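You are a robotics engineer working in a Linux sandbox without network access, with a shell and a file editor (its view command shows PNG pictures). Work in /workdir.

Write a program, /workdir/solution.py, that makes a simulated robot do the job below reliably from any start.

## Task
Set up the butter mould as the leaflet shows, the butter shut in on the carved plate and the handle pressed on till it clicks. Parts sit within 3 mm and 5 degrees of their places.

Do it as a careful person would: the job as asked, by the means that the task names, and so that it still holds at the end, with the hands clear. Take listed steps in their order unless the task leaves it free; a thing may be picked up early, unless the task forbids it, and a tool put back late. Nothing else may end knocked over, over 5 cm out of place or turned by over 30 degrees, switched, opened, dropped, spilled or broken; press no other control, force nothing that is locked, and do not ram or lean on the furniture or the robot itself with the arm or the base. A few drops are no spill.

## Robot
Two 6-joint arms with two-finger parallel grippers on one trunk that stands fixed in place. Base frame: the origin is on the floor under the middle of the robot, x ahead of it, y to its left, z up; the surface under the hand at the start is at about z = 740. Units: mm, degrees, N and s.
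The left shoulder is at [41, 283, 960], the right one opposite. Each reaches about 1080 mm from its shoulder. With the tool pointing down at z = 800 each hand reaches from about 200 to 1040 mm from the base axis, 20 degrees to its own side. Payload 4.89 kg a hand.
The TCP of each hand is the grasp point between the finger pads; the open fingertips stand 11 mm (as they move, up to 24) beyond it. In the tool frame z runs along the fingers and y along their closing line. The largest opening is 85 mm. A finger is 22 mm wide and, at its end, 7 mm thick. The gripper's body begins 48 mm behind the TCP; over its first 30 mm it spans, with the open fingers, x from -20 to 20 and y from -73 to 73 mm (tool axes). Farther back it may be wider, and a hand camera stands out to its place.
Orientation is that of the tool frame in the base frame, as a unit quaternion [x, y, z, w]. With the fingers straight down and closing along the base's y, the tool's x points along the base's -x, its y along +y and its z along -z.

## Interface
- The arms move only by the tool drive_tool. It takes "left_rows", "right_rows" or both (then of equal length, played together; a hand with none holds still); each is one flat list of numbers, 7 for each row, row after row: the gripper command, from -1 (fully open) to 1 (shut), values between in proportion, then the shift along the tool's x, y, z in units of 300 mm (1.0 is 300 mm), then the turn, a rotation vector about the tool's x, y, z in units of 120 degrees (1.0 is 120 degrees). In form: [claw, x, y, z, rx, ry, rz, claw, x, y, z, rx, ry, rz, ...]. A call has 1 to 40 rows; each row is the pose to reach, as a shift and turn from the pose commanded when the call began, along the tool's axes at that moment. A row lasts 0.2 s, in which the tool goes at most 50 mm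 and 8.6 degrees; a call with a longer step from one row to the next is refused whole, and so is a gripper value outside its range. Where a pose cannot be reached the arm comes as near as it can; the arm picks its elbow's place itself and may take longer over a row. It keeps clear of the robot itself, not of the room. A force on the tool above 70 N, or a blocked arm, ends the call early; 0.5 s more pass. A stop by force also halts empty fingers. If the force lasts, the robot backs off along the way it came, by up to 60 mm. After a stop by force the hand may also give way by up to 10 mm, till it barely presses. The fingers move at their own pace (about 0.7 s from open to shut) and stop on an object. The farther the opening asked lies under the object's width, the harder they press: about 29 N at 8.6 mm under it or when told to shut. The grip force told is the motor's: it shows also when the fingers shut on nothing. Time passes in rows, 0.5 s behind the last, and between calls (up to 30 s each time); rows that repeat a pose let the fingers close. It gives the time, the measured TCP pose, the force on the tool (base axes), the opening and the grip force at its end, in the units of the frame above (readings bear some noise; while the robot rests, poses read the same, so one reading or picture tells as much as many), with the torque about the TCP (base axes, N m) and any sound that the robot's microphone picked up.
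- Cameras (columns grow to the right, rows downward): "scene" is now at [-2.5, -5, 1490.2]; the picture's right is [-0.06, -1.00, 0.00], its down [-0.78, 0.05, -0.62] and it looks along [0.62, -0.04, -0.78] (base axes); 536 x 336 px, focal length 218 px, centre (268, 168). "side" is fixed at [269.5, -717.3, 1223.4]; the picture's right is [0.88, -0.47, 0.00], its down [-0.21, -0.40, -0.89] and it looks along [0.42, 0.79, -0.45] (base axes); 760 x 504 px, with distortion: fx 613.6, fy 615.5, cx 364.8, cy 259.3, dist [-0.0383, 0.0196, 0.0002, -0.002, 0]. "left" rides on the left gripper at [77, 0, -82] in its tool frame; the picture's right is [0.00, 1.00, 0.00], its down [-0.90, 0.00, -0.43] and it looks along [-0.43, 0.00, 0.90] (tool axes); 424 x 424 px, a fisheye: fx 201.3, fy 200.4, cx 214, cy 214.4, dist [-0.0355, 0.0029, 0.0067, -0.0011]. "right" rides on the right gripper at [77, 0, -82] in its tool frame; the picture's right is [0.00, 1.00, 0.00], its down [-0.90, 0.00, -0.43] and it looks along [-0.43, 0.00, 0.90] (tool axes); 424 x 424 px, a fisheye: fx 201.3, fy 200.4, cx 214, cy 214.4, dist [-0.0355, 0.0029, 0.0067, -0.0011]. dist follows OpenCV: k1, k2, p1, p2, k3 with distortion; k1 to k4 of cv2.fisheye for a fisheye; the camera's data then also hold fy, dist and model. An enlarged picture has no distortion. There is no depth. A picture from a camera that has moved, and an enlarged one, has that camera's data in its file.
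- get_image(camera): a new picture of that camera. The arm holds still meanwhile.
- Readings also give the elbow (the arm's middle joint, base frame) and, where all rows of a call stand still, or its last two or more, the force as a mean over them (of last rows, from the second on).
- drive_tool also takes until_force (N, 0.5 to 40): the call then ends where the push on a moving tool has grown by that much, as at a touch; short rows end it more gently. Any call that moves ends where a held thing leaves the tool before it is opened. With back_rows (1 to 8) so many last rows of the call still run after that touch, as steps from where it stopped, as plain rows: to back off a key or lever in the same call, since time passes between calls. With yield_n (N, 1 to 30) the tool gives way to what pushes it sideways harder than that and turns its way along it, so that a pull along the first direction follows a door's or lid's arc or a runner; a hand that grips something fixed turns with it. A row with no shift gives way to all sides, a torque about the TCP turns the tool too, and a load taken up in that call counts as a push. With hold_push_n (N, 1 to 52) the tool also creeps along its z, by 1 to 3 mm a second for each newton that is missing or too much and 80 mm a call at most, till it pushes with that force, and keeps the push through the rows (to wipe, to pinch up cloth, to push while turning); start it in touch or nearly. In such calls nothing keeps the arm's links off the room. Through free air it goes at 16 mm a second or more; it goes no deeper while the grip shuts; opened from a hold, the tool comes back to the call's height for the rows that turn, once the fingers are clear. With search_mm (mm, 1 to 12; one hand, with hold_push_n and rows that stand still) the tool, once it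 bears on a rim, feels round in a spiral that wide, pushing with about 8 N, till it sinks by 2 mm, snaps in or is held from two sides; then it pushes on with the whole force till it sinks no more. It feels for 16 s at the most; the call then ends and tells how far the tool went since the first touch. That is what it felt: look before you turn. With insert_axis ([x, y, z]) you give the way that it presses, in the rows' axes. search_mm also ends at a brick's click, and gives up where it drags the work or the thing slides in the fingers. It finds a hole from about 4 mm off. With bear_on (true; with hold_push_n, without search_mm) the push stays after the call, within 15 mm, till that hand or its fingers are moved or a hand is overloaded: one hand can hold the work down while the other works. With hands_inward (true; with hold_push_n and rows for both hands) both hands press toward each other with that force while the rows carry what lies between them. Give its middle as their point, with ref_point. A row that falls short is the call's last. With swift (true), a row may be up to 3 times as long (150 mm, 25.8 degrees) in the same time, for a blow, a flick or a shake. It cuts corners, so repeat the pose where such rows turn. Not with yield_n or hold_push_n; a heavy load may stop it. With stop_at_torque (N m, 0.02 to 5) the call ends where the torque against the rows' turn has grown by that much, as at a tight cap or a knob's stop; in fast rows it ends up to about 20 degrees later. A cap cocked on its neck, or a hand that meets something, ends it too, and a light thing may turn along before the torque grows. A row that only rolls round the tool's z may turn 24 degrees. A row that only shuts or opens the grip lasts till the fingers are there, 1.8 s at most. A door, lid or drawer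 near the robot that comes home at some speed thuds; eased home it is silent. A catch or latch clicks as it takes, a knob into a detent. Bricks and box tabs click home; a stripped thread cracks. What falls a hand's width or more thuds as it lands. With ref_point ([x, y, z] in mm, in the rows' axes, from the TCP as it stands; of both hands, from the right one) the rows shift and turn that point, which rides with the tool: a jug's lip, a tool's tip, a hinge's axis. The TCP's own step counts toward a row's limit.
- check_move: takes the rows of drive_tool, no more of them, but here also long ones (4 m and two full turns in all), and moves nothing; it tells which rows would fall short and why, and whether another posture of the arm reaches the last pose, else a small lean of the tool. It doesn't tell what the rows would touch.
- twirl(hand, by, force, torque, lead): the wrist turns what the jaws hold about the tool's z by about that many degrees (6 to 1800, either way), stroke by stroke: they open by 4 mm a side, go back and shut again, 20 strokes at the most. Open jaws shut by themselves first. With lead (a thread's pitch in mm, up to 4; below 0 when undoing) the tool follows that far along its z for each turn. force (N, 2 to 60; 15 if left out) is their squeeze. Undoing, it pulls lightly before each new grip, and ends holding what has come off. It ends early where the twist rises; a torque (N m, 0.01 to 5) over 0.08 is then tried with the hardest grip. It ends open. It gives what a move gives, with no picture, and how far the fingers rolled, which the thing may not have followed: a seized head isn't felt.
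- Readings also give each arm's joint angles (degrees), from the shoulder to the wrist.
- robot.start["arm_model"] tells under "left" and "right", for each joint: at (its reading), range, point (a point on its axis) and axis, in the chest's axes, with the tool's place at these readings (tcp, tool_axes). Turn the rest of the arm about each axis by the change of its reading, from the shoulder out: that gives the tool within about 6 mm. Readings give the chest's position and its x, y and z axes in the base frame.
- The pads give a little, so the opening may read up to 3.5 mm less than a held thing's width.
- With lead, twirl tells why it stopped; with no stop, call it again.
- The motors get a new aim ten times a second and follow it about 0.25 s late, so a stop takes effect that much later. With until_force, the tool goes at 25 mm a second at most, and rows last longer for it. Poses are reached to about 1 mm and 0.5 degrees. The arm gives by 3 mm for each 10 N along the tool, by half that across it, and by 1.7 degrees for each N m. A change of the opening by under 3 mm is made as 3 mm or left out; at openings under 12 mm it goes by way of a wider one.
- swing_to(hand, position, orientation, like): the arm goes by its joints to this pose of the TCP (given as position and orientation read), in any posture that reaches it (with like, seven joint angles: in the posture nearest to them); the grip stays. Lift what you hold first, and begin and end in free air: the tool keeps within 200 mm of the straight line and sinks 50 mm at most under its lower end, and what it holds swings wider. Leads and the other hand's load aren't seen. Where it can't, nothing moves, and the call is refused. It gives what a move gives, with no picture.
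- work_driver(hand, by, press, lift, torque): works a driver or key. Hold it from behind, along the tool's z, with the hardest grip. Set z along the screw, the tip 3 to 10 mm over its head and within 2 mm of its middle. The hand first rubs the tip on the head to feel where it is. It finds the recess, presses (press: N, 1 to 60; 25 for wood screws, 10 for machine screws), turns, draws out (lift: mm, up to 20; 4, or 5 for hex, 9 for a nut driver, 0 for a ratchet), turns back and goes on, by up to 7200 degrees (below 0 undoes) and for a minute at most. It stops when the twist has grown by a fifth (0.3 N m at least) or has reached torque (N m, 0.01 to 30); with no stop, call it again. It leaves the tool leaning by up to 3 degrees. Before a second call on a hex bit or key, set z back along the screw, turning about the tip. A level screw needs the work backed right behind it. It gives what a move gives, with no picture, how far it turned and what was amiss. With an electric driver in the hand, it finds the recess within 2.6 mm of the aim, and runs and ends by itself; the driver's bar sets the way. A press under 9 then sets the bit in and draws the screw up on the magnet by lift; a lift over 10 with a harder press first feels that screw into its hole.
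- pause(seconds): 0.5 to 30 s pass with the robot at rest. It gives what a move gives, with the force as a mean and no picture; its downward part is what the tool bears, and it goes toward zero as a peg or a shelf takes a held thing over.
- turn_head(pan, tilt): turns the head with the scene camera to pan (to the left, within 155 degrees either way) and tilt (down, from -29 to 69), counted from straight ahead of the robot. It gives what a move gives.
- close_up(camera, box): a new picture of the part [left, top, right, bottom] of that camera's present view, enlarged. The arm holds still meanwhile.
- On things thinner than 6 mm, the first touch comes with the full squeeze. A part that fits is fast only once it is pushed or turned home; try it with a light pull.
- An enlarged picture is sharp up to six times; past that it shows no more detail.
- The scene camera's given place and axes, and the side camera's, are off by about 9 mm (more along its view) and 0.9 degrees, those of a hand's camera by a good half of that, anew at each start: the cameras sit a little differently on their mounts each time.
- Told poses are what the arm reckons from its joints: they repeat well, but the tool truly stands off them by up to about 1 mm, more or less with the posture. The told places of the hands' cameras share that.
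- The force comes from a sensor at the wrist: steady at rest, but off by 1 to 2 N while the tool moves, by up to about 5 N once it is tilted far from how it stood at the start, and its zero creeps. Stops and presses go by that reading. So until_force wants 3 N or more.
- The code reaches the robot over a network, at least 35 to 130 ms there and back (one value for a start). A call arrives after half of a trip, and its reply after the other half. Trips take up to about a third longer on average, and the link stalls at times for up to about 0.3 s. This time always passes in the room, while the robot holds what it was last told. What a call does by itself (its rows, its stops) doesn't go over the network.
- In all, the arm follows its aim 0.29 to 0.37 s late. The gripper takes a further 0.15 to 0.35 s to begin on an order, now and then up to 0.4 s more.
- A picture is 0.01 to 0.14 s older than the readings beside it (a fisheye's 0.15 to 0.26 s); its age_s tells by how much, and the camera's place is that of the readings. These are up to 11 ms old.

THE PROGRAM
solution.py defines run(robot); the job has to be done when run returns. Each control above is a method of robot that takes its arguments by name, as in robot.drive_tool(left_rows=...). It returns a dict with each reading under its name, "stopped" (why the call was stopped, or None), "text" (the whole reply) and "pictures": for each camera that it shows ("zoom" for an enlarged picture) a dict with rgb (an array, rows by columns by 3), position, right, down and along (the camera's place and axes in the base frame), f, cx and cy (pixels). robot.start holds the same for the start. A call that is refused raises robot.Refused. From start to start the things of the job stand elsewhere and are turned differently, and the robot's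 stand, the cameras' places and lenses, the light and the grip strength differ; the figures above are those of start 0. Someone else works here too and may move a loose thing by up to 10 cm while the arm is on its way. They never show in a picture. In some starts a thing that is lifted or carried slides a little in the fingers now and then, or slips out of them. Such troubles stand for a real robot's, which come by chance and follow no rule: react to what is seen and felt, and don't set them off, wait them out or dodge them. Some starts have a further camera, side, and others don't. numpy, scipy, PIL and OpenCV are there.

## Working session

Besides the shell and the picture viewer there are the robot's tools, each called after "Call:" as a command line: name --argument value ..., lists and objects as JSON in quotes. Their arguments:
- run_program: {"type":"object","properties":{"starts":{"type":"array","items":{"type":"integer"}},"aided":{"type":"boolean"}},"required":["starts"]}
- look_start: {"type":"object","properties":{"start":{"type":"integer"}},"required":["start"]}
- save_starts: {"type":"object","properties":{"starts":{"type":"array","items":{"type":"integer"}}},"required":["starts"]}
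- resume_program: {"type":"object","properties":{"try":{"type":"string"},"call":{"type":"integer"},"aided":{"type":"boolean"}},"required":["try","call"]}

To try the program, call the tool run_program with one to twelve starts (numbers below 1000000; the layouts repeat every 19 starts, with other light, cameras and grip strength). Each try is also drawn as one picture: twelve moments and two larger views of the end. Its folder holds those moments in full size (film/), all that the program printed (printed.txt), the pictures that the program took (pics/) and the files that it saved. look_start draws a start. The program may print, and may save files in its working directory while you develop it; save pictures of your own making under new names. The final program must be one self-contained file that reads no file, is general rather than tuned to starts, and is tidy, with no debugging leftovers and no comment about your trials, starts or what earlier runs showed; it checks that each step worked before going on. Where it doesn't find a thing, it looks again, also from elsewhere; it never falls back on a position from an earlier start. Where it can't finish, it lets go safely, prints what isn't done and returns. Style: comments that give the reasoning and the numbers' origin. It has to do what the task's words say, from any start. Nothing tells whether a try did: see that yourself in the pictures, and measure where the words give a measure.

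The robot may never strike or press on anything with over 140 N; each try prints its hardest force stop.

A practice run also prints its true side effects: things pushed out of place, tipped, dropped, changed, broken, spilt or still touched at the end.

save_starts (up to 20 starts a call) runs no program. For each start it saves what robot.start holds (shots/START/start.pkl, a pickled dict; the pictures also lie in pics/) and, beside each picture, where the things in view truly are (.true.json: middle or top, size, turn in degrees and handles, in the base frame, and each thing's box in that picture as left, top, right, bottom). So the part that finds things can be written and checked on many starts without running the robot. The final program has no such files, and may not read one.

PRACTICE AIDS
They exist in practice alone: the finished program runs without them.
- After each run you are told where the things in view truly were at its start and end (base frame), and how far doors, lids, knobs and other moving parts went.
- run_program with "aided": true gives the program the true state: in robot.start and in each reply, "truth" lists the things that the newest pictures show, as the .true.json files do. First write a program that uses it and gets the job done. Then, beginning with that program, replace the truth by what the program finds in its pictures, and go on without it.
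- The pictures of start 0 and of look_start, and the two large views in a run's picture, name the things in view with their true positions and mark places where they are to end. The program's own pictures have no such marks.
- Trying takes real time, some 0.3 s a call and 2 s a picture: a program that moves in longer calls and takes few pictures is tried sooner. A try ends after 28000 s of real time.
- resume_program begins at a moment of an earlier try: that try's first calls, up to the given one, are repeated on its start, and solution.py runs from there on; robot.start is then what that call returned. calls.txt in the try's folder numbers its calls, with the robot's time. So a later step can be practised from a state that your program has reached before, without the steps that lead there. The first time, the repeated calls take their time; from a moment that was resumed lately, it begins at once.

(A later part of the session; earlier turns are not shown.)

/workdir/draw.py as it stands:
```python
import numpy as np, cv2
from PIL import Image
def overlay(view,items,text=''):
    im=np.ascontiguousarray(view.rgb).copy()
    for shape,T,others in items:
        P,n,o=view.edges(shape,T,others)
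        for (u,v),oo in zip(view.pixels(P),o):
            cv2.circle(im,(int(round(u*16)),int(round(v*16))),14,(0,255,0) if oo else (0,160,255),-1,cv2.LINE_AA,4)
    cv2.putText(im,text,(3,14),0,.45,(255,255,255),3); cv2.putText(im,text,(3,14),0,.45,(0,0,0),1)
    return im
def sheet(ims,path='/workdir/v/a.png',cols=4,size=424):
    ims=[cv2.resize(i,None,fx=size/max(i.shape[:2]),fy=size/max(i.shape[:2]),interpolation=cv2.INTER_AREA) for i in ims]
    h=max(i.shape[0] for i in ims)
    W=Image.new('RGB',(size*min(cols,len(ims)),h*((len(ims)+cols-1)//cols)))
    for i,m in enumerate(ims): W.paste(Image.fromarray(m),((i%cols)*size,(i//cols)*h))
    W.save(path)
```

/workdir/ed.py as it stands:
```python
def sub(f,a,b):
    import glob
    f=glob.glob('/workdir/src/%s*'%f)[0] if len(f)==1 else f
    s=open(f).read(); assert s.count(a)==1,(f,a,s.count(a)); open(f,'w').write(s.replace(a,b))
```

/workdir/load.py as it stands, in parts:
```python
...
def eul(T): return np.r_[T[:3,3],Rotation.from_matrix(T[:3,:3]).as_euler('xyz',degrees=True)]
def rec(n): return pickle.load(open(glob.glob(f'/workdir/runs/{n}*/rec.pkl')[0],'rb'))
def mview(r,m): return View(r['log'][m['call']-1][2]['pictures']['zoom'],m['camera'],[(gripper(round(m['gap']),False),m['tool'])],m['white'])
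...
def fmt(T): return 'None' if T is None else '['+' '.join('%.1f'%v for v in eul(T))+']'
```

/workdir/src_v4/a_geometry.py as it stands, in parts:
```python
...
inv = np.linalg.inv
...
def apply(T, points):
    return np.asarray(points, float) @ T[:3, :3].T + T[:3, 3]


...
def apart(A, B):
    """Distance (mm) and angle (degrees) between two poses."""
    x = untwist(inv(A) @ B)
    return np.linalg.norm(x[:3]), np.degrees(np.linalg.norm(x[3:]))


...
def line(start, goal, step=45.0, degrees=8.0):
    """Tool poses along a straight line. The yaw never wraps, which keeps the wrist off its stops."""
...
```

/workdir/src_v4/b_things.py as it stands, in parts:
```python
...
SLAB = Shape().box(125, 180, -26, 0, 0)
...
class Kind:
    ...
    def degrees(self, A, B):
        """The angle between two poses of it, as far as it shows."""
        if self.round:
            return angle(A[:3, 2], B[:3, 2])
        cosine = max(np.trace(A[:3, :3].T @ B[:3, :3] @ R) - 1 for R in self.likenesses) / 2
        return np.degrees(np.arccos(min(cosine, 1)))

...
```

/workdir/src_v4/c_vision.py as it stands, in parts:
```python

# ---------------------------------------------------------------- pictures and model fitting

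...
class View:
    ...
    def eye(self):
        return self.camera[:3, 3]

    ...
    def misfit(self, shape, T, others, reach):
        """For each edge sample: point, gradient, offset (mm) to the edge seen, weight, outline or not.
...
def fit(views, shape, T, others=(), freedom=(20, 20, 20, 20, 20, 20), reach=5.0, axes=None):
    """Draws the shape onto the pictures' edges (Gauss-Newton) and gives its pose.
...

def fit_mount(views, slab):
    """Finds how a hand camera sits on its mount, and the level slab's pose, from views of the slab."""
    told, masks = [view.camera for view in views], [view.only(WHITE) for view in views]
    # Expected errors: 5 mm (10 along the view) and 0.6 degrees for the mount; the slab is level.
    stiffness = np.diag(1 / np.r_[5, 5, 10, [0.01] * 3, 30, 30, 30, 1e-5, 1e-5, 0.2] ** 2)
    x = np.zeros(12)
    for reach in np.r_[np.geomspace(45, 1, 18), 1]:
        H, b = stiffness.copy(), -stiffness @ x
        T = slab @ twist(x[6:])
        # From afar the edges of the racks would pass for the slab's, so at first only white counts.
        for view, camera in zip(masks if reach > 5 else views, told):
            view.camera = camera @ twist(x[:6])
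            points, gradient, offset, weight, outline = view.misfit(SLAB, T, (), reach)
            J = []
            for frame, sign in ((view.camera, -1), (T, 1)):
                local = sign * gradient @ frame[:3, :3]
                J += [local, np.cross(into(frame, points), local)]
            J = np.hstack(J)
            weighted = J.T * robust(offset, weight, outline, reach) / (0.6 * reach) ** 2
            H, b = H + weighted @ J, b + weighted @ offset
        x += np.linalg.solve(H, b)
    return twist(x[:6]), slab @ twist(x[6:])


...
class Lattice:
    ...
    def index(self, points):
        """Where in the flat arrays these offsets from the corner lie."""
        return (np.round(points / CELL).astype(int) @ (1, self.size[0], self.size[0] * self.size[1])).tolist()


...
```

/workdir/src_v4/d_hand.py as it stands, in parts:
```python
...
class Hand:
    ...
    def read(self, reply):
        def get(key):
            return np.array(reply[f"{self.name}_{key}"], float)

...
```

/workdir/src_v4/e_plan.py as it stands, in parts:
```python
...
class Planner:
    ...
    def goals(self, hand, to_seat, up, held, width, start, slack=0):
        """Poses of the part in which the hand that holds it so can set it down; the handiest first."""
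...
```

Call:
run_program --starts '[23,32,33,2,16,29]'

```text
start 23: the program ran to its end; ended at 81 s after 45 calls; force stops 0; side effects: none; picture: runs/030_start23/film.png
truly, at the start (base frame, mm): carved plate middle [754.0, -50.0, 761.0], turned 12.0 degrees; long mould side middle [695.0, 300.0, 786.0], turned -90.0 degrees; short mould end middle [820.0, 300.0, 780.0], turned -90.0 degrees; long mould side middle [755.0, 300.0, 786.0], turned -90.0 degrees; short mould end middle [880.0, 300.0, 780.0], turned -90.0 degrees; cold butter pat middle [608.0, -107.0, 764.0], turned -74.0 degrees; mould presser middle [857.0, 22.0, 771.0], turned -90.0 degrees; presser handle middle [949.0, 205.0, 761.0], turned -137.0 degrees; grooved marble slab middle [735.0, 100.0, 765.0], turned -90.0 degrees; butter board middle [785.0, 100.0, 752.0], turned -90.0 degrees; pointed tree half middle [640.0, -168.0, 579.0], turned -90.0 degrees; forked tree half middle [640.0, -65.0, 572.0], turned -90.0 degrees
truly, at the end (base frame, mm): carved plate middle [754.0, -50.0, 761.0], turned 12.0 degrees; long mould side middle [695.0, 300.0, 786.0], turned -90.0 degrees; short mould end middle [820.0, 300.0, 780.0], turned -90.0 degrees; long mould side middle [755.0, 300.0, 786.0], turned -90.0 degrees; short mould end middle [880.0, 300.0, 780.0], turned -90.0 degrees; cold butter pat middle [608.0, -107.0, 764.0], turned -74.0 degrees; mould presser middle [857.0, 22.0, 771.0], turned -90.0 degrees; presser handle middle [949.0, 205.0, 761.0], turned -137.0 degrees; grooved marble slab middle [735.0, 100.0, 765.0], turned -90.0 degrees; butter board middle [785.0, 100.0, 752.0], turned -90.0 degrees; pastry board middle [780.0, 100.0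, 534.0], turned -90.0 degrees; forked tree half middle [640.0, -65.0, 572.0], turned -90.0 degrees; chocolate chimney middle [708.0, -108.0, 552.0], turned -90.0 degrees; butter mould leaflet middle [1114.0, 19.0, 873.0], turned -88.0 degrees; pointed tree half middle [640.0, -168.0, 579.0], turned -90.0 degrees; peppermint stick middle [710.0, -185.0, 567.0], turned -90.0 degrees
left 75 -25 190 True 82.67384405321172
left 60 -10 130 True 35.537271261644605
left 0 12 160 True 95.69250820612967
left 0 -15 135 True 35.48115844623578
left -75 12 180 True 115.69250820612967
left -60 -10 130 True 35.537271261644605
left -75 -15 290 True 190.48115844623578
left 0 0 300 True 217.76230062938635
left 75 0 290 True 207.76230062938635
left 35 15 200 True 140.64780612042023
left -35 15 200 True 140.64780612042023
right 75 -25 190 True 84.3494030055715
right 60 -10 130 True 37.04496718979226
right 0 12 160 True 96.77310344819375
right 0 -15 135 False 37.056943702871536
right -75 12 180 True 116.77310344819375
right -60 -10 130 False 37.04496718979226
right -75 -15 290 False 192.05694370287154
the right hand could not get to its place
right 0 0 300 False 219.10000000000002
the right hand could not get to its place
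right 75 0 290 True 209.10000000000002
the right hand could not get to its place
right 35 15 200 True 141.65625760355726
the right hand could not get to its place
right -35 15 200 True 141.65625760355726
the right hand could not get to its place

start 32: the program ran to its end; ended at 83 s after 50 calls; force stops 0; side effects: none; picture: runs/030_start32/film.png
truly, at the start (base frame, mm): carved plate middle [916.0, -208.0, 761.0], turned 125.0 degrees; long mould side middle [745.0, 200.0, 786.0], turned -90.0 degrees; short mould end middle [870.0, 200.0, 780.0], turned -90.0 degrees; long mould side middle [805.0, 200.0, 786.0], turned -90.0 degrees; short mould end middle [930.0, 200.0, 780.0], turned -90.0 degrees; cold butter pat middle [788.0, -168.0, 769.0], turned -152.0 degrees; mould presser middle [921.0, 22.0, 771.0], turned -109.0 degrees; presser handle middle [548.0, -165.0, 758.0], turned -104.0 degrees
truly, at the end (base frame, mm): carved plate middle [916.0, -208.0, 761.0], turned 125.0 degrees; long mould side middle [745.0, 200.0, 786.0], turned -90.0 degrees; short mould end middle [870.0, 200.0, 780.0], turned -90.0 degrees; long mould side middle [805.0, 200.0, 786.0], turned -90.0 degrees; short mould end middle [930.0, 200.0, 780.0], turned -90.0 degrees; cold butter pat middle [788.0, -168.0, 769.0], turned -152.0 degrees; mould presser middle [921.0, 22.0, 771.0], turned -109.0 degrees; presser handle middle [548.0, -165.0, 758.0], turned -104.0 degrees; grooved marble slab middle [785.0, 0.0, 765.0], turned -90.0 degrees; butter board middle [835.0, 0.0, 752.0], turned -90.0 degrees; butter mould leaflet middle [1141.0, 24.0, 873.0], turned -94.0 degrees
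left 75 -25 190 True 83.20735758224237
left 60 -10 130 True 35.718330788875164
left 0 12 160 True 95.3413232999211
left 0 -15 135 False 35.78229325959762
left -75 12 180 True 115.3413232999211
left -60 -10 130 True 35.718330788875164
left -75 -15 290 False 190.78229325959762
left 0 0 300 True 217.70000000000005
left 75 0 290 True 207.70000000000005
left 35 15 200 True 140.22631573322178
left -35 15 200 True 140.22631573322178
right 75 -25 190 True 84.6029739626158
right 60 -10 130 True 37.14915609639229
right 0 12 160 True 96.64835643370293
right 0 -15 135 False 37.21223512993299
right -75 12 180 True 116.64835643370293
right -60 -10 130 True 37.14915609639229
right -75 -15 290 False 192.212235129933
right 0 0 300 True 219.0999999999999
right 75 0 290 True 209.0999999999999
right 35 15 200 True 141.50096617649558
right -35 15 200 True 141.50096617649558

start 33: the program ran to its end; ended at 83 s after 50 calls; force stops 0; side effects: none; picture: runs/030_start33/film.png
truly, at the start (base frame, mm): carved plate middle [559.0, -248.0, 751.0], turned -117.0 degrees; long mould side middle [645.0, 200.0, 786.0], turned -90.0 degrees; short mould end middle [770.0, 200.0, 780.0], turned -90.0 degrees; long mould side middle [705.0, 200.0, 786.0], turned -90.0 degrees; short mould end middle [830.0, 200.0, 780.0], turned -90.0 degrees; cold butter pat middle [713.0, -164.0, 769.0], turned 60.0 degrees; mould presser middle [802.0, 2.0, 771.0], turned 78.0 degrees; presser handle middle [957.0, -132.0, 761.0], turned 144.0 degrees; grooved marble slab middle [685.0, 0.0, 765.0], turned -90.0 degrees; butter board middle [735.0, 0.0, 752.0], turned -90.0 degrees
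truly, at the end (base frame, mm): carved plate middle [559.0, -248.0, 751.0], turned -117.0 degrees; long mould side middle [645.0, 200.0, 786.0], turned -90.0 degrees; short mould end middle [770.0, 200.0, 780.0], turned -90.0 degrees; long mould side middle [705.0, 200.0, 786.0], turned -90.0 degrees; short mould end middle [830.0, 200.0, 780.0], turned -90.0 degrees; cold butter pat middle [713.0, -164.0, 769.0], turned 60.0 degrees; mould presser middle [802.0, 2.0, 771.0], turned 78.0 degrees; presser handle middle [957.0, -132.0, 761.0], turned 144.0 degrees; grooved marble slab middle [685.0, 0.0, 765.0], turned -90.0 degrees; butter board middle [735.0, 0.0, 752.0], turned -90.0 degrees; pastry board middle [730.0, 0.0, 534.0], turned -90.0 degrees; forked tree half middle [590.0, -165.0, 572.0], turned -90.0 degrees; butter mould leaflet middle [1078.0, 70.0, 873.0], turned -91.0 degrees
right 75 -25 190 True 84.57202144606572
right 60 -10 130 True 37.26045459619047
right 0 12 160 True 96.95195127149486
right 0 -15 135 True 37.276485008030704
right -75 12 180 True 116.95195127149486
right -60 -10 130 True 37.26045459619047
right -75 -15 290 True 192.2764850080307
right 0 0 300 True 219.30250297497014
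right 75 0 290 True 209.30250297497014
right 35 15 200 True 141.82792200524614
right -35 15 200 True 141.82792200524614
left 75 -25 190 True 83.12315207660356
left 60 -10 130 True 35.68373187555926
left 0 12 160 True 95.38274912232032
left 0 -15 135 True 35.7307242893595
left -75 12 180 True 115.38274912232032
left -60 -10 130 True 35.68373187555926
left -75 -15 290 True 190.7307242893595
left 0 0 300 True 217.70000000000005
left 75 0 290 True 207.70000000000005
left 35 15 200 True 140.27788470346002
left -35 15 200 True 140.27788470346002

start 2: the program ran to its end; ended at 80 s after 42 calls; force stops 0; side effects: none; picture: runs/030_start2/film.png
truly, at the start (base frame, mm): carved plate middle [696.0, -134.0, 761.0], turned 168.0 degrees; long mould side middle [745.0, 250.0, 786.0], turned -90.0 degrees; short mould end middle [870.0, 250.0, 780.0], turned -90.0 degrees; long mould side middle [805.0, 250.0, 786.0], turned -90.0 degrees; short mould end middle [930.0, 250.0, 780.0], turned -90.0 degrees; cold butter pat middle [834.0, -92.0, 769.0], turned 14.0 degrees; mould presser middle [951.0, -215.0, 771.0], turned 180.0 degrees; presser handle middle [895.0, 13.0, 773.0], turned -144.0 degrees; grooved marble slab middle [785.0, 50.0, 765.0], turned -90.0 degrees; butter board middle [835.0, 50.0, 752.0], turned -90.0 degrees
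truly, at the end (base frame, mm): carved plate middle [696.0, -134.0, 761.0], turned 168.0 degrees; long mould side middle [745.0, 250.0, 786.0], turned -90.0 degrees; short mould end middle [870.0, 250.0, 780.0], turned -90.0 degrees; long mould side middle [805.0, 250.0, 786.0], turned -90.0 degrees; short mould end middle [930.0, 250.0, 780.0], turned -90.0 degrees; cold butter pat middle [834.0, -92.0, 769.0], turned 14.0 degrees; mould presser middle [951.0, -215.0, 771.0], turned 180.0 degrees; presser handle middle [895.0, 13.0, 773.0], turned -144.0 degrees; grooved marble slab middle [785.0, 50.0, 765.0], turned -90.0 degrees; butter board middle [835.0, 50.0, 752.0], turned -90.0 degrees; pastry board middle [830.0, 50.0, 534.0], turned -90.0 degrees; butter mould leaflet middle [1177.0, 116.0, 873.0], turned -86.0 degrees
left 75 -25 190 True 82.91326895557665
left 60 -10 130 True 35.4459602102753
left 0 12 160 True 95.1336524639238
left 0 -15 135 True 35.50052045850498
left -75 12 180 True 115.1336524639238
left -60 -10 130 True 35.4459602102753
left -75 -15 290 True 190.50052045850498
left 0 0 300 True 217.45256524743468
left 75 0 290 True 207.45256524743468
left 35 15 200 True 140.03008129866578
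left -35 15 200 True 140.03008129866578
right 75 -25 190 True 84.3906306013696
right 60 -10 130 True 37.06190705616336
right 0 12 160 True 96.75282108009276
right 0 -15 135 False 37.08219222604794
the right hand could not get to its place
right -75 12 180 True 116.75282108009276
the right hand could not get to its place
right -60 -10 130 False 37.06190705616336
the right hand could not get to its place
right -75 -15 290 False 192.08219222604794
the right hand could not get to its place
right 0 0 300 False 219.0999999999999
the right hand could not get to its place
right 75 0 290 True 209.0999999999999
the right hand could not get to its place
right 35 15 200 True 141.63100908038064
the right hand could not get to its place
right -35 15 200 True 141.63100908038064
the right hand could not get to its place

start 16: the program ran to its end; ended at 83 s after 42 calls; force stops 0; side effects: none; picture: runs/030_start16/film.png
truly, at the start (base frame, mm): carved plate middle [977.0, -222.0, 761.0], turned 81.0 degrees; long mould side middle [745.0, 150.0, 786.0], turned -90.0 degrees; short mould end middle [870.0, 150.0, 780.0], turned -90.0 degrees; long mould side middle [805.0, 150.0, 786.0], turned -90.0 degrees; short mould end middle [930.0, 150.0, 780.0], turned -90.0 degrees; cold butter pat middle [856.0, -217.0, 769.0], turned -34.0 degrees; mould presser middle [728.0, -244.0, 771.0], turned 7.0 degrees; presser handle middle [828.0, -323.0, 773.0], turned 119.0 degrees; grooved marble slab middle [785.0, -50.0, 765.0], turned -90.0 degrees; butter board middle [835.0, -50.0, 752.0], turned -90.0 degrees
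truly, at the end (base frame, mm): carved plate middle [977.0, -222.0, 761.0], turned 81.0 degrees; long mould side middle [745.0, 150.0, 786.0], turned -90.0 degrees; short mould end middle [870.0, 150.0, 780.0], turned -90.0 degrees; long mould side middle [805.0, 150.0, 786.0], turned -90.0 degrees; short mould end middle [930.0, 150.0, 780.0], turned -90.0 degrees; cold butter pat middle [856.0, -217.0, 769.0], turned -34.0 degrees; mould presser middle [728.0, -244.0, 771.0], turned 7.0 degrees; presser handle middle [828.0, -323.0, 773.0], turned 119.0 degrees; grooved marble slab middle [785.0, -50.0, 765.0], turned -90.0 degrees; butter board middle [835.0, -50.0, 752.0], turned -90.0 degrees; butter mould leaflet middle [1148.0, 7.0, 873.0], turned -94.0 degrees
right 75 -25 190 True 84.17424857451965
right 60 -10 130 True 36.911756778957624
right 0 12 160 True 96.71687102628391
right 0 -15 135 True 36.90858731122216
right -75 12 180 True 116.71687102628391
right -60 -10 130 True 36.911756778957624
right -75 -15 290 True 191.90858731122216
right 0 0 300 True 219.0
right 75 0 290 True 209.0
right 35 15 200 True 141.61142882994886
right -35 15 200 True 141.61142882994886
left 75 -25 190 True 82.65184671562395
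left 60 -10 130 True 35.42883701814026
left 0 12 160 True 95.47221139974715
left 0 -15 135 False 35.40099972735584
the left hand could not get to its place
left -75 12 180 True 115.47221139974715
the left hand could not get to its place
left -60 -10 130 False 35.42883701814026
the left hand could not get to its place
left -75 -15 290 False 190.40099972735584
the left hand could not get to its place
left 0 0 300 False 217.5999999999999
the left hand could not get to its place
left 75 0 290 True 207.5999999999999
the left hand could not get to its place
left 35 15 200 True 140.41442410020557
the left hand could not get to its place
left -35 15 200 True 140.41442410020557
the left hand could not get to its place

start 29: the program ran to its end; ended at 81 s after 50 calls; force stops 0; side effects: none; picture: runs/030_start29/film.png
truly, at the start (base frame, mm): carved plate middle [536.0, -217.0, 761.0], turned 23.0 degrees; long mould side middle [545.0, 250.0, 786.0], turned -90.0 degrees; short mould end middle [670.0, 250.0, 780.0], turned -90.0 degrees; long mould side middle [605.0, 250.0, 786.0], turned -90.0 degrees; short mould end middle [730.0, 250.0, 780.0], turned -90.0 degrees; cold butter pat middle [637.0, -155.0, 769.0], turned -79.0 degrees; mould presser middle [456.0, -73.0, 766.0], turned -66.0 degrees; presser handle middle [777.0, -175.0, 773.0], turned 6.0 degrees; grooved marble slab middle [585.0, 50.0, 765.0], turned -90.0 degrees; butter board middle [635.0, 50.0, 752.0], turned -90.0 degrees
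truly, at the end (base frame, mm): carved plate middle [536.0, -217.0, 761.0], turned 23.0 degrees; long mould side middle [545.0, 250.0, 786.0], turned -90.0 degrees; short mould end middle [670.0, 250.0, 780.0], turned -90.0 degrees; long mould side middle [605.0, 250.0, 786.0], turned -90.0 degrees; short mould end middle [730.0, 250.0, 780.0], turned -90.0 degrees; cold butter pat middle [637.0, -155.0, 769.0], turned -79.0 degrees; mould presser middle [456.0, -73.0, 766.0], turned -66.0 degrees; presser handle middle [777.0, -175.0, 773.0], turned 6.0 degrees; grooved marble slab middle [585.0, 50.0, 765.0], turned -90.0 degrees; butter board middle [635.0, 50.0, 752.0], turned -90.0 degrees; butter mould leaflet middle [951.0, 6.0, 873.0], turned -80.0 degrees
left 75 -25 190 True 82.87099987143836
left 60 -10 130 True 35.42871516768696
left 0 12 160 True 95.15473264335651
left 0 -15 135 True 35.47471647008547
left -75 12 180 True 115.15473264335651
left -60 -10 130 True 35.42871516768696
left -75 -15 290 True 190.47471647008547
left 0 0 300 True 217.45276569446878
left 75 0 290 True 207.45276569446878
left 35 15 200 True 140.05627252101942
left -35 15 200 True 140.05627252101942
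right 75 -25 190 True 84.27276429115614
right 60 -10 130 True 37.07592049098321
right 0 12 160 True 96.95600161700906
right 0 -15 135 True 37.051903425665614
right -75 12 180 True 116.95600161700906
right -60 -10 130 True 37.07592049098321
right -75 -15 290 True 192.0519034256656
right 0 0 300 True 219.20196159803845
right 75 0 290 True 209.20196159803845
right 35 15 200 True 141.85827256243329
right -35 15 200 True 141.85827256243329
```

```bash
cd /workdir && cat runs/030_start2/log.txt | cut -c1-260; python3 - <<'EOF'
exec(open('/workdir/load.py').read())
r=rec('030_start2')
for i,(n,kw,rep) in enumerate(r['log'][-10:]):
    if n=='drive_tool': print(rep['right_position'],rep['right_joint angles'],rep['stopped'],[l for l in rep['text'].split('\n') if not l.startswith(('left','right','clock','chest','head'))])
EOF
```

```text
[729.6, 145.9, 895.0] [29.0, 54.3, 0.0, 49.1, 111.6, 81.2, -45.6] None []
[745.7, 121.1, 814.7] [30.9, 75.7, 0.0, 13.7, 80.8, 95.1, -28.7] None []
[728.1, 112.0, 912.3] [31.8, 74.4, 0.0, 2.1, 66.7, 98.0, -37.1] None []
[770.1, 96.7, 939.1] [26.9, 59.9, 0.0, 29.5, 91.1, 88.7, 32.4] None []
[732.3, 65.2, 927.2] [26.2, 49.6, 0.0, 50.7, 102.2, 88.8, 106.8] None []
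[738.1, 108.6, 861.5] [32.7, 56.5, 0.0, 49.8, 112.7, 103.4, 72.8] None []
[734.8, 95.6, 860.9] [27.9, 49.0, 0.0, 67.8, 133.9, 88.5, -1.3] None []cat: runs/030_start2/log.txt: No such file or directory
```

```bash
cd /workdir && python3 - <<'EOF'
exec(open('/workdir/load.py').read())
r=rec('030_start2')
for i,(n,kw,rep) in enumerate(r['log'][-9:-6]):
    if n=='drive_tool': print(rep['text']); print(np.array(kw['right_rows']).reshape(-1,7)[-1]*[1,300,300,300,120,120,120]); print(rep.keys())
EOF
```

```text
clock: 63.4
left_position: [449.2, 399.5, 1099.2]
left_orientation: [-0.002, 1.0, -0.001, 0.002]
left_force: [0.2, 0.0, 0.3]
left_mean force: [0.31, -0.06, 0.31]
left_torque: [-0.01, 0.07, -0.05]
left_finger_gap: 85.0
left_finger_force: 0.1
left_joint angles: [-17.2, -17.2, 0.0, 110.9, 93.8, 89.8, -17.0]
left_elbow: [-58.0, 376.1, 1366.0]
right_position: [729.6, 145.9, 895.0]
right_orientation: [-0.607, 0.788, 0.066, 0.082]
right_force: [0.4, 0.6, 0.8]
right_mean force: [0.36, 0.36, 0.66]
right_torque: [-0.11, 0.06, -0.01]
right_finger_gap: 85.0
right_finger_force: 0.1
right_joint angles: [29.0, 54.3, 0.0, 49.1, 111.6, 81.2, -45.6]
right_elbow: [359.1, -246.9, 1207.8]
right joints allow a turn about the tool's z of: [220.0, -130.0]
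chest position: [0.0, 0.1, 959.8]
chest axes: [[1.0, 0.0, 0.0], [0.0, 1.0, 0.0], [0.0, 0.0, 1.0]]
head pan, tilt: [11.6, 47.3]
[ -1.    40.37  47.37 -71.8    1.88 -22.88 -75.64]
dict_keys(['stopped', 'text', 'clock', 'left_position', 'left_orientation', 'left_force', 'left_mean force', 'left_torque', 'left_finger_gap', 'left_finger_force', 'left_joint angles', 'left_elbow', 'right_position', 'right_orientation', 'right_force', 'right_mean force', 'right_torque', 'right_finger_gap', 'right_finger_force', 'right_joint angles', 'right_elbow', "right joints allow a turn about the tool's z of", 'chest position', 'chest axes', 'head pan, tilt', 'pictures'])
clock: 65.8
left_position: [449.2, 399.6, 1099.2]
left_orientation: [-0.002, 1.0, -0.001, 0.002]
left_force: [-0.1, -0.2, 0.1]
left_mean force: [-0.03, -0.33, 0.13]
left_torque: [0.01, 0.01, -0.05]
left_finger_gap: 85.0
left_finger_force: 0.1
left_joint angles: [-17.2, -17.2, 0.0, 110.9, 93.8, 89.8, -17.0]
left_elbow: [-58.0, 376.1, 1366.0]
right_position: [745.7, 121.1, 814.7]
right_orientation: [-0.497, 0.863, -0.046, -0.075]
right_force: [0.1, -0.6, 0.6]
right_mean force: [-0.05, -0.72, 0.66]
right_torque: [0.1, 0.0, -0.01]
right_finger_gap: 85.0
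right_finger_force: 0.0
right_joint angles: [30.9, 75.7, 0.0, 13.7, 80.8, 95.1, -28.7]
right_elbow: [410.0, -203.0, 1065.1]
right joints allow a turn about the tool's z of: [200.0, -140.0]
chest position: [0.0, 0.1, 959.8]
chest axes: [[1.0, 0.0, 0.0], [0.0, 1.0, 0.0], [0.0, 0.0, 1.0]]
head pan, tilt: [11.6, 47.3]
[ -1.    36.02 -23.01  73.9    0.4   21.89  15.21]
dict_keys(['stopped', 'text', 'clock', 'left_position', 'left_orientation', 'left_force', 'left_mean force', 'left_torque', 'left_finger_gap', 'left_finger_force', 'left_joint angles', 'left_elbow', 'right_position', 'right_orientation', 'right_force', 'right_mean force', 'right_torque', 'right_finger_gap', 'right_finger_force', 'right_joint angles', 'right_elbow', "right joints allow a turn about the tool's z of", 'chest position', 'chest axes', 'head pan, tilt', 'pictures'])
```

```bash
cd /workdir && python3 - <<'EOF'
exec(open('/workdir/load.py').read())
r=rec('030_start2')
for i,(n,kw,rep) in enumerate(r['log'][-8:]):
    if n=='drive_tool': print([l for l in rep['text'].split('\n') if not l.startswith(('left_','right_','clock','chest','head'))], [k for k in rep if not k.startswith(('left_','right_','clock','chest','head'))])
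EOF
```

```text
["right joints allow a turn about the tool's z of: [200.0, -140.0]"] ['stopped', 'text', "right joints allow a turn about the tool's z of", 'pictures']
['right hand out of reach, approached as far as the arm can: row 3 (row 3: joint 3 at its end (1 is at the shoulder); short by 20.0 mm and 2.0 degrees)', "right joints allow a turn about the tool's z of: [210.0, -130.0]"] ['stopped', 'text', 'right hand out of reach, approached as far as the arm can', "right joints allow a turn about the tool's z of", 'pictures']
["right joints allow a turn about the tool's z of: [140.0, -200.0]"] ['stopped', 'text', "right joints allow a turn about the tool's z of", 'pictures']
["right joints allow a turn about the tool's z of: [60.0, -280.0]"] ['stopped', 'text', "right joints allow a turn about the tool's z of", 'pictures']
["right joints allow a turn about the tool's z of: [100.0, -240.0]"] ['stopped', 'text', "right joints allow a turn about the tool's z of", 'pictures']
["right joints allow a turn about the tool's z of: [170.0, -170.0]"] ['stopped', 'text', "right joints allow a turn about the tool's z of", 'pictures']
```

```bash
cd /workdir && python3 - <<'EOF'
from ed import sub
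sub('d','''        if reply.get("stopped"):
            self.aim = self.pose
''','''        # After a stop, or short of a pose that is out of reach, the robot counts on from where it is.
        if reply.get("stopped") or "out of reach" in reply.get("text", ""):
            self.aim = self.pose
''')
sub('d','''        while poses:
            # A call''','''        while poses:
            poses = line(self.aim, poses[0]) + poses[1:]
            # A call''')
sub('d','''        distance, degrees = apart(self.pose, self.aim)
        if distance > 12 or degrees > 5:
''','''        distance, degrees = apart(self.pose, goals[-1])
        if distance > 12 or degrees > 5:
            self.aim = self.pose
''')
sub('b','np.degrees(np.arccos(min(cosine, 1)))','np.degrees(np.arccos(np.clip(cosine, -1, 1)))')
EOF
cat > t27.py <<'EOF'
exec(open('load.py').read())
sets={'old':[0,2,4],'old+far':[0,2,4,7],'old+far2':[0,2,4,8],'old+look':[0,2,4,9,10],'near':[1,2,4,8],'5':[0,1,2,4,8],'5b':[0,4,8,9,10],'4':[0,4,9,10],'1,4,8,9':[1,4,8,9],'0,4,7':[0,4,7],'1,4,7,8':[1,4,7,8]}
res={k:[] for k in sets}
for f in sorted(glob.glob('runs/030*')):
  r=rec(f[5:])
  for name in ('left','right'):
    ms=[m for m in r['marks'] if m['name']==name]
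    if len(ms)<11: continue
    err,slab=fit_mount([mview(r,m) for m in ms],ms[0]['slab'])
    print(f,name,fmt(err),fmt(slab))
    for k,s in sets.items():
        e,sl=fit_mount([mview(r,ms[i]) for i in s],ms[0]['slab'])
        d=inv(err)@e
        # error of a point seen at in-hand range, and at look range
        P=np.array([[0,0,135.],[0,0,230.]]); E=apply(d,P)-P
        res[k].append(np.r_[np.linalg.norm(E[:,:2],axis=1),abs(E[0,2]),apart(d,np.eye(4))[1]])
for k,v in res.items(): print(k,np.sqrt(np.mean(np.square(v),0)),np.max(v,0))
EOF
python3 t27.py
```

```text
Traceback (most recent call last):
  File "/workdir/t27.py", line 9, in <module>
    err,slab=fit_mount([mview(r,m) for m in ms],ms[0]['slab'])
             ~~~~~~~~~^^^^^^^^^^^^^^^^^^^^^^^^^^^^^^^^^^^^^^^^
  File "<string>", line 260, in fit_mount
ValueError: matmul: Input operand 0 does not have enough dimensions (has 0, gufunc core with signature (n?,k),(k,m?)->(n?,m?) requires 1)
```

```bash
cd /workdir && sed -i "s/if m\['name'\]==name\]/if m['name']==name and 'v' in m]/" t27.py && python3 t27.py
```

```text
runs/030_start16 right [3.2 2.6 -4.0 0.3 0.1 -0.4] [785.1 -50.0 778.2 0.0 -0.0 -0.1]
runs/030_start2 left [-0.7 -5.1 -3.3 -0.3 0.5 -0.3] [733.2 99.6 779.3 -0.0 -0.0 0.7]
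runs/030_start23 left [-0.7 -5.1 -3.3 -0.3 0.5 -0.3] [733.2 99.6 779.3 -0.0 -0.0 0.7]
runs/030_start29 left [0.8 -6.5 1.0 -0.3 -0.6 -0.0] [584.4 50.0 778.7 -0.0 0.0 -0.1]
runs/030_start29 right [1.6 5.0 -0.5 0.6 -0.1 -0.1] [585.3 50.1 778.1 -0.0 0.0 -0.0]
runs/030_start32 left [-1.0 -4.1 -9.7 0.1 0.1 -0.0] [784.8 -0.5 779.6 0.0 -0.0 -0.1]
runs/030_start32 right [-0.1 2.6 -5.4 0.4 0.3 -0.1] [785.2 -0.1 778.5 -0.0 -0.0 -0.0]
runs/030_start33 left [1.7 -1.4 7.4 -0.1 0.4 0.4] [684.1 0.3 778.8 0.0 -0.0 -0.0]
runs/030_start33 right [6.9 -2.1 -5.5 -0.2 0.2 0.0] [685.6 -0.8 778.8 0.0 -0.0 -0.4]
old [0.5  0.23 0.36 0.31] [0.96 0.36 0.51 0.6 ]
old+far [0.33 0.34 0.66 0.19] [0.52 0.61 1.28 0.31]
old+far2 [0.26 0.29 0.34 0.25] [0.38 0.45 0.49 0.42]
old+look [0.22 0.2  0.25 0.21] [0.37 0.36 0.46 0.33]
near [0.47 0.48 0.66 0.3 ] [0.84 0.81 1.12 0.51]
5 [0.19 0.28 0.31 0.25] [0.29 0.43 0.57 0.44]
5b [0.23 0.34 0.78 0.3 ] [0.39 0.59 1.61 0.46]
4 [0.36 0.28 0.55 0.37] [0.61 0.42 1.11 0.64]
1,4,8,9 [0.4  0.73 1.02 0.46] [0.68 1.08 1.95 0.66]
0,4,7 [0.57 0.84 2.23 0.34] [0.9  1.55 4.26 0.55]
1,4,7,8 [0.83 1.09 1.29 0.62] [1.26 1.56 2.67 0.94]
```

```bash
cd /workdir && sed -i "s#glob.glob(f'/workdir/runs/{n}\*/rec.pkl')\[0\]#sorted(glob.glob(f'/workdir/runs/{n}*/rec.pkl'))[0]#" load.py && cat > t28.py <<'EOF'
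exec(open('load.py').read())
for n,name in (('030_start23','left'),('030_start33','right'),('030_start32','right')):
    r=rec(n)
    ms=[m for m in r['marks'] if m['name']==name and 'v' in m]; vs=[mview(r,m) for m in ms]
    err,slab=fit_mount(vs,ms[0]['slab']); print(n,fmt(err),fmt(slab))
    for m,v in zip(ms,vs):
        T=fit([v],SLAB,slab,(),(9,9,9,3,3,3),3); U=fit([v],SLAB,slab,(),(9,9,9,.001,.001,3),3)
        print('   ',m['v'],eul(inv(slab)@T),eul(inv(slab)@U)[[0,1,2,5]], 'rms %.2f %.2f %.2f'%tuple(np.std(v.misfit(SLAB,S,(),1.5)[2]) for S in (slab,T,U)))
EOF
python3 t28.py
```

```text
030_start23 [-0.7 -5.1 -3.3 -0.3 0.5 -0.3] [733.2 99.6 779.3 -0.0 -0.0 0.7]
    (75, -25, 190) [ 0.34  0.17  1.04 -0.    0.26 -0.05] [ 0.26  0.18  1.02 -0.05] rms 0.40 0.05 0.07
    (60, -10, 130) [ 0.58 -0.08  0.55 -0.1  -0.08 -0.  ] [ 0.63 -0.09  0.65 -0.02] rms 0.55 0.17 0.19
    (0, 12, 160) [ 0.56  0.06 -0.21 -0.4  -0.13 -0.14] [ 0.58 -0.32 -0.23 -0.2 ] rms 0.73 0.14 0.19
    (0, -15, 135) [ 0.09  1.43  0.58 -0.36 -0.06  0.06] [0.08 1.04 0.55 0.02] rms 0.52 0.06 0.11
    (-75, 12, 180) [ 0.04  0.4  -0.68 -0.8   0.   -0.23] [ 0.09 -0.03 -0.36 -0.26] rms 0.39 0.11 0.28
    (-60, -10, 130) [ 0.78  1.61 -0.09 -0.66  0.11 -0.04] [ 0.8   1.01  0.14 -0.19] rms 0.43 0.09 0.31
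    (-75, -15, 290) [-0.01  0.24  0.15 -0.44  0.09  0.01] [-0.05  0.06  0.31  0.03] rms 0.14 0.06 0.10
    (0, 0, 300) [-0.25  0.05  0.43 -0.42 -0.17 -0.07] [-0.25 -0.15  0.45 -0.05] rms 0.18 0.06 0.09
    (75, 0, 290) [-0.34  0.31  0.46 -0.05 -0.04 -0.06] [-0.33  0.29  0.45 -0.05] rms 0.34 0.08 0.08
    (35, 15, 200) [-0.16  0.23 -0.25 -0.3   0.01 -0.14] [-0.13  0.12 -0.46 -0.08] rms 0.28 0.14 0.17
    (-35, 15, 200) [ 0.26  0.49 -0.31 -0.83  0.08 -0.28] [ 0.11  0.19  0.53 -0.21] rms 0.32 0.09 0.29
030_start33 [6.9 -2.1 -5.5 -0.2 0.2 0.0] [685.6 -0.8 778.8 0.0 -0.0 -0.4]
    (75, -25, 190) [-0.13  0.06 -0.03  0.15  0.08  0.14] [-0.14  0.15 -0.07  0.13] rms 0.19 0.04 0.05
    (60, -10, 130) [ 0.13 -0.19  0.15  0.06  0.06  0.02] [ 0.1  -0.13  0.14  0.02] rms 0.14 0.07 0.07
    (0, 12, 160) [-0.    0.25 -0.1  -0.07 -0.03  0.03] [ 0.    0.19 -0.1   0.02] rms 0.16 0.12 0.12
    (0, -15, 135) [ 0.11 -0.21 -0.05  0.16 -0.04  0.03] [ 0.11 -0.04 -0.07  0.03] rms 0.14 0.09 0.12
    (-75, 12, 180) [-0.15 -0.28 -0.19  0.2  -0.33 -0.02] [-0.05 -0.18 -0.08 -0.04] rms 0.18 0.12 0.13
    (-60, -10, 130) [-0.26 -0.35 -0.14  0.13 -0.31  0.03] [-0.1  -0.22 -0.01 -0.01] rms 0.16 0.13 0.14
    (-75, -15, 290) [-0.21  0.04  0.07  0.12 -0.28  0.05] [-0.16  0.07  0.18  0.05] rms 0.14 0.05 0.06
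    (0, 0, 300) [ 0.1   0.15  0.1  -0.11 -0.07  0.04] [0.1  0.1  0.11 0.05] rms 0.06 0.05 0.06
    (75, 0, 290) [-0.31  0.06  0.18  0.2   0.02  0.04] [-0.31  0.14  0.13  0.03] rms 0.25 0.06 0.07
    (35, 15, 200) [ 0.1  -0.03 -0.29 -0.07  0.09 -0.07] [ 0.05 -0.05 -0.26 -0.05] rms 0.14 0.08 0.09
    (-35, 15, 200) [ 0.24 -0.1  -0.2   0.18 -0.06  0.03] [ 0.23 -0.05 -0.03  0.  ] rms 0.17 0.09 0.10
030_start32 [-0.1 2.6 -5.4 0.4 0.3 -0.1] [785.2 -0.1 778.5 -0.0 -0.0 -0.0]
    (75, -25, 190) [-0.11  0.08 -0.09  0.05 -0.13  0.02] [-0.06  0.1  -0.08  0.02] rms 0.10 0.03 0.04
    (60, -10, 130) [ 0.07 -0.01  0.12 -0.05 -0.03 -0.01] [ 0.1  -0.06  0.14 -0.01] rms 0.10 0.05 0.06
    (0, 12, 160) [-0.08  0.    0.   -0.09  0.11  0.04] [-0.1  -0.09  0.04  0.01] rms 0.17 0.11 0.16
    (0, -15, 135) [-0.12  0.25 -0.43 -0.18 -0.04  0.06] [-0.09  0.06 -0.42  0.05] rms 0.24 0.08 0.08
    (-75, 12, 180) [ 0.01  0.14  0.09 -0.14 -0.23 -0.01] [ 0.09  0.1   0.16 -0.04] rms 0.12 0.08 0.11
    (-60, -10, 130) [-0.08  0.16 -0.19 -0.11 -0.14  0.01] [-0.01  0.09 -0.17 -0.01] rms 0.15 0.08 0.09
    (-75, -15, 290) [-0.01  0.02  0.03 -0.14 -0.17  0.02] [ 0.03 -0.04  0.01  0.03] rms 0.07 0.04 0.05
    (0, 0, 300) [-0.01  0.08  0.02 -0.04 -0.14 -0.01] [ 0.01  0.06  0.07 -0.01] rms 0.05 0.05 0.05
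    (75, 0, 290) [-0.   -0.56  0.2   0.07 -0.14  0.01] [ 0.03 -0.53  0.19  0.01] rms 0.33 0.05 0.05
    (35, 15, 200) [ 0.09  0.02 -0.03 -0.09  0.04 -0.05] [ 0.06 -0.01  0.02 -0.03] rms 0.12 0.07 0.08
    (-35, 15, 200) [-0.17 -0.07  0.14 -0.08 -0.13  0.01] [-0.11 -0.1   0.13  0.03] rms 0.11 0.08 0.08
```

```bash
cd /workdir && cat > t28.py <<'EOF'
exec(open('load.py').read())
import inspect as I
src=open('src/c_vision.py').read(); a=src.index('def fit_mount'); b=src.index('# ------',a)
exec(src[a:b].replace('1e-5, 1e-5','0.005, 0.005').replace('def fit_mount','def fit_mount2'))
for n,name in (('030_start23','left'),('030_start33','right'),('030_start32','right'),('030_start32','left'),('030_start33','left'),('030_start29','left'),('030_start29','right'),('030_start2','left'),('030_start16','right')):
    r=rec(n)
    ms=[m for m in r['marks'] if m['name']==name and 'v' in m]
    for f in (fit_mount,fit_mount2):
      for s in (range(11),[0,2,4],[0,2,4,9,10],[0,2,4,8]):
        vs=[mview(r,m) for m in ms]; told=[v.camera for v in vs]
        err,slab=f([vs[i] for i in s],ms[0]['slab'])
        for v,c in zip(vs,told): v.camera=c@err
        print(n,name,f.__name__[-1],len(s),fmt(err),fmt(slab),'rms %.2f'%np.mean([np.std(v.misfit(SLAB,slab,(),2)[2]) for v in vs]))
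EOF
python3 t28.py
```

```text
030_start23 left t 11 [-0.7 -5.1 -3.3 -0.3 0.5 -0.3] [733.2 99.6 779.3 -0.0 -0.0 0.7] rms 0.39
030_start23 left t 3 [-1.1 -3.1 -3.7 0.1 0.7 0.1] [733.8 100.0 780.2 -0.0 0.0 0.3] rms 0.43
030_start23 left t 5 [-0.9 -4.2 -2.8 -0.0 0.5 -0.1] [733.4 99.7 778.9 -0.0 0.0 0.3] rms 0.40
030_start23 left t 4 [0.3 -4.6 -3.7 -0.3 0.2 -0.1] [733.7 99.6 779.7 -0.0 0.0 0.1] rms 0.41
030_start23 left 2 11 [-0.8 -5.3 -3.2 -0.4 0.5 -0.3] [733.1 99.8 779.2 -0.3 -0.3 0.6] rms 0.39
030_start23 left 2 3 [-0.9 -3.1 -3.9 0.1 0.6 0.0] [733.7 100.1 780.5 -0.2 0.2 0.3] rms 0.39
030_start23 left 2 5 [-0.5 -4.0 -2.4 0.0 0.4 -0.3] [733.4 99.7 778.5 -0.4 0.3 0.4] rms 0.39
030_start23 left 2 4 [0.3 -4.5 -3.4 -0.2 0.2 -0.1] [733.8 99.5 779.5 0.1 0.2 0.1] rms 0.42
030_start33 right t 11 [6.9 -2.1 -5.5 -0.2 0.2 0.0] [685.6 -0.8 778.8 0.0 -0.0 -0.4] rms 0.16
030_start33 right t 3 [6.2 -1.9 -5.7 -0.2 0.4 -0.1] [685.6 -0.8 778.9 0.0 -0.0 -0.1] rms 0.18
030_start33 right t 5 [6.2 -1.7 -5.7 -0.2 0.4 -0.1] [685.7 -0.8 779.1 0.0 -0.0 -0.1] rms 0.19
030_start33 right t 4 [6.1 -2.0 -5.7 -0.2 0.4 -0.0] [685.6 -0.8 778.9 0.0 -0.0 -0.1] rms 0.18
030_start33 right 2 11 [6.9 -2.1 -5.5 -0.2 0.2 0.0] [685.5 -0.8 778.8 0.0 -0.1 -0.4] rms 0.16
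030_start33 right 2 3 [6.1 -1.9 -5.7 -0.2 0.4 -0.0] [685.6 -0.9 779.0 0.1 -0.1 -0.1] rms 0.18
030_start33 right 2 5 [6.2 -1.7 -5.7 -0.2 0.4 -0.1] [685.6 -0.9 779.0 0.1 -0.0 -0.1] rms 0.18
030_start33 right 2 4 [6.1 -2.1 -5.6 -0.2 0.4 -0.0] [685.6 -0.8 778.9 0.1 -0.1 -0.1] rms 0.18
030_start32 right t 11 [-0.1 2.6 -5.4 0.4 0.3 -0.1] [785.2 -0.1 778.5 -0.0 -0.0 -0.0] rms 0.14
030_start32 right t 3 [-0.1 2.4 -5.4 0.3 0.3 0.0] [785.1 0.0 778.4 -0.0 -0.0 -0.1] rms 0.17
030_start32 right t 5 [0.1 2.5 -5.5 0.3 0.2 -0.0] [785.1 -0.1 778.7 -0.0 -0.0 -0.1] rms 0.17
030_start32 right t 4 [0.0 3.3 -5.3 0.6 0.2 0.0] [785.1 -0.1 778.7 -0.0 -0.0 -0.1] rms 0.22
030_start32 right 2 11 [-0.1 2.7 -5.4 0.4 0.3 -0.1] [785.2 -0.1 778.5 -0.1 -0.1 -0.0] rms 0.14
030_start32 right 2 3 [-0.0 2.3 -5.4 0.3 0.3 0.0] [785.0 0.0 778.4 -0.0 -0.1 -0.1] rms 0.17
030_start32 right 2 5 [0.1 2.4 -5.6 0.3 0.2 -0.0] [785.0 -0.0 778.7 -0.0 -0.2 -0.1] rms 0.17
030_start32 right 2 4 [0.0 3.3 -5.3 0.6 0.2 0.0] [785.1 -0.1 778.7 -0.0 -0.0 -0.1] rms 0.22
030_start32 left t 11 [-1.0 -4.1 -9.7 0.1 0.1 -0.0] [784.8 -0.5 779.6 0.0 -0.0 -0.1] rms 0.15
030_start32 left t 3 [-0.9 -4.1 -10.2 0.0 0.1 -0.1] [784.7 -0.5 780.1 0.0 -0.0 -0.0] rms 0.18
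030_start32 left t 5 [-1.2 -4.5 -9.8 -0.1 0.2 -0.0] [784.7 -0.6 779.7 0.0 -0.0 -0.1] rms 0.17
030_start32 left t 4 [-1.1 -4.1 -10.1 0.0 0.2 -0.1] [784.7 -0.5 780.1 0.0 -0.0 -0.0] rms 0.17
030_start32 left 2 11 [-1.0 -4.0 -9.7 0.1 0.1 -0.0] [784.7 -0.6 779.6 0.1 -0.1 -0.1] rms 0.15
030_start32 left 2 3 [-1.0 -4.2 -10.2 -0.0 0.1 -0.1] [784.6 -0.5 780.1 0.0 -0.1 -0.0] rms 0.18
030_start32 left 2 5 [-1.3 -4.5 -9.8 -0.1 0.2 -0.0] [784.7 -0.6 779.7 0.1 -0.1 -0.0] rms 0.18
030_start32 left 2 4 [-1.1 -4.1 -10.2 0.0 0.2 -0.0] [784.6 -0.5 780.1 0.0 -0.1 -0.0] rms 0.17
030_start33 left t 11 [1.7 -1.4 7.4 -0.1 0.4 0.4] [684.1 0.3 778.8 0.0 -0.0 -0.0] rms 0.17
030_start33 left t 3 [1.5 -1.2 7.1 -0.1 0.4 0.5] [684.0 0.2 779.3 0.0 -0.0 -0.1] rms 0.18
030_start33 left t 5 [1.7 -1.4 7.3 -0.1 0.4 0.4] [683.9 0.2 778.9 0.0 -0.0 -0.0] rms 0.17
030_start33 left t 4 [1.4 -1.2 7.0 -0.1 0.4 0.5] [684.0 0.3 779.4 0.0 -0.0 -0.0] rms 0.19
030_start33 left 2 11 [1.6 -1.4 7.4 -0.1 0.4 0.4] [684.1 0.3 778.9 0.1 -0.0 -0.0] rms 0.17
030_start33 left 2 3 [1.3 -1.4 7.2 -0.1 0.5 0.5] [684.0 0.1 779.2 0.2 -0.0 -0.1] rms 0.19
030_start33 left 2 5 [1.5 -1.4 7.2 -0.1 0.4 0.4] [683.9 0.2 779.0 0.2 -0.0 0.0] rms 0.18
030_start33 left 2 4 [1.4 -1.2 7.0 -0.1 0.4 0.5] [684.0 0.2 779.4 0.1 -0.0 -0.0] rms 0.19
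030_start29 left t 11 [0.8 -6.5 1.0 -0.3 -0.6 -0.0] [584.4 50.0 778.7 -0.0 0.0 -0.1] rms 0.14
030_start29 left t 3 [0.6 -7.0 1.2 -0.5 -0.5 -0.0] [584.4 49.9 778.4 0.0 -0.0 -0.1] rms 0.15
030_start29 left t 5 [0.8 -6.8 1.1 -0.4 -0.6 -0.0] [584.4 49.9 778.6 0.0 -0.0 -0.1] rms 0.14
030_start29 left t 4 [0.7 -6.6 1.1 -0.4 -0.6 -0.0] [584.4 50.0 778.7 -0.0 -0.0 -0.1] rms 0.14
030_start29 left 2 11 [0.8 -6.5 1.0 -0.3 -0.6 -0.0] [584.4 50.0 778.7 -0.0 0.0 -0.1] rms 0.14
030_start29 left 2 3 [0.5 -7.1 1.3 -0.5 -0.5 0.0] [584.4 49.8 778.4 0.1 -0.1 -0.1] rms 0.16
030_start29 left 2 5 [0.8 -6.9 1.1 -0.4 -0.6 -0.0] [584.4 49.9 778.6 0.0 -0.1 -0.1] rms 0.14
030_start29 left 2 4 [0.7 -6.6 1.0 -0.4 -0.6 -0.0] [584.4 50.0 778.7 -0.1 -0.0 -0.1] rms 0.13
030_start29 right t 11 [1.6 5.0 -0.5 0.6 -0.1 -0.1] [585.3 50.1 778.1 -0.0 0.0 -0.0] rms 0.15
030_start29 right t 3 [1.4 5.2 -1.0 0.6 -0.2 0.1] [585.1 50.1 778.6 0.0 -0.0 -0.2] rms 0.20
030_start29 right t 5 [1.2 4.9 -0.7 0.6 -0.1 0.2] [585.0 50.3 778.2 0.0 -0.0 -0.2] rms 0.21
030_start29 right t 4 [1.8 5.0 -0.9 0.6 -0.3 0.1] [585.1 50.2 778.6 -0.0 -0.0 -0.3] rms 0.21
030_start29 right 2 11 [1.6 5.0 -0.5 0.6 -0.1 -0.1] [585.3 50.2 778.1 -0.0 0.0 -0.0] rms 0.15
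030_start29 right 2 3 [1.4 5.2 -1.0 0.6 -0.2 0.1] [585.1 50.1 778.6 0.0 -0.0 -0.2] rms 0.19
030_start29 right 2 5 [1.2 4.9 -0.7 0.6 -0.1 0.2] [585.0 50.2 778.2 0.0 -0.0 -0.2] rms 0.21
030_start29 right 2 4 [1.7 5.0 -0.9 0.6 -0.3 0.1] [585.1 50.2 778.5 -0.1 -0.1 -0.2] rms 0.21
030_start2 left t 11 [-0.2 -5.6 0.2 0.3 -0.0 -0.0] [784.2 50.3 778.7 -0.0 -0.0 -0.1] rms 0.18
030_start2 left t 3 [-0.6 -5.5 0.0 0.3 0.1 0.0] [784.2 50.2 779.0 0.0 -0.0 -0.1] rms 0.22
030_start2 left t 5 [-0.3 -5.7 0.1 0.3 -0.0 -0.0] [784.1 50.2 778.8 0.0 0.0 -0.1] rms 0.18
030_start2 left t 4 [-0.2 -5.0 -0.1 0.5 -0.0 0.0] [784.1 50.3 779.4 -0.0 0.0 -0.1] rms 0.25
030_start2 left 2 11 [-0.2 -5.6 0.3 0.3 -0.0 -0.0] [784.2 50.4 778.7 -0.1 -0.0 -0.1] rms 0.18
030_start2 left 2 3 [-0.6 -5.6 0.1 0.3 0.1 0.1] [784.2 50.1 779.0 0.0 -0.0 -0.1] rms 0.22
030_start2 left 2 5 [-0.3 -5.7 0.1 0.3 0.0 -0.0] [784.1 50.1 778.8 0.1 -0.0 -0.1] rms 0.18
030_start2 left 2 4 [-0.2 -5.0 -0.2 0.5 -0.0 -0.0] [784.1 50.4 779.5 -0.2 0.0 -0.1] rms 0.24
030_start16 right t 11 [3.2 2.6 -4.0 0.3 0.1 -0.4] [785.1 -50.0 778.2 0.0 -0.0 -0.1] rms 0.15
030_start16 right t 3 [3.0 2.1 -3.8 0.2 0.2 -0.5] [785.1 -50.0 777.9 0.0 -0.0 -0.0] rms 0.17
030_start16 right t 5 [2.6 2.4 -3.9 0.3 0.3 -0.5] [785.2 -50.1 778.1 0.0 0.0 0.1] rms 0.21
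030_start16 right t 4 [2.9 2.0 -3.7 0.2 0.2 -0.4] [785.1 -50.0 777.9 0.0 -0.0 -0.0] rms 0.18
030_start16 right 2 11 [3.2 2.5 -4.0 0.3 0.1 -0.4] [785.1 -50.1 778.2 0.1 -0.1 -0.1] rms 0.15
030_start16 right 2 3 [3.0 2.1 -3.8 0.2 0.2 -0.5] [785.1 -50.1 777.9 0.0 -0.0 -0.0] rms 0.17
030_start16 right 2 5 [2.6 2.4 -3.8 0.3 0.3 -0.5] [785.2 -50.1 778.1 0.1 0.0 0.0] rms 0.20
030_start16 right 2 4 [2.9 2.0 -3.8 0.2 0.2 -0.4] [785.1 -50.0 777.9 0.0 -0.0 -0.0] rms 0.18
```

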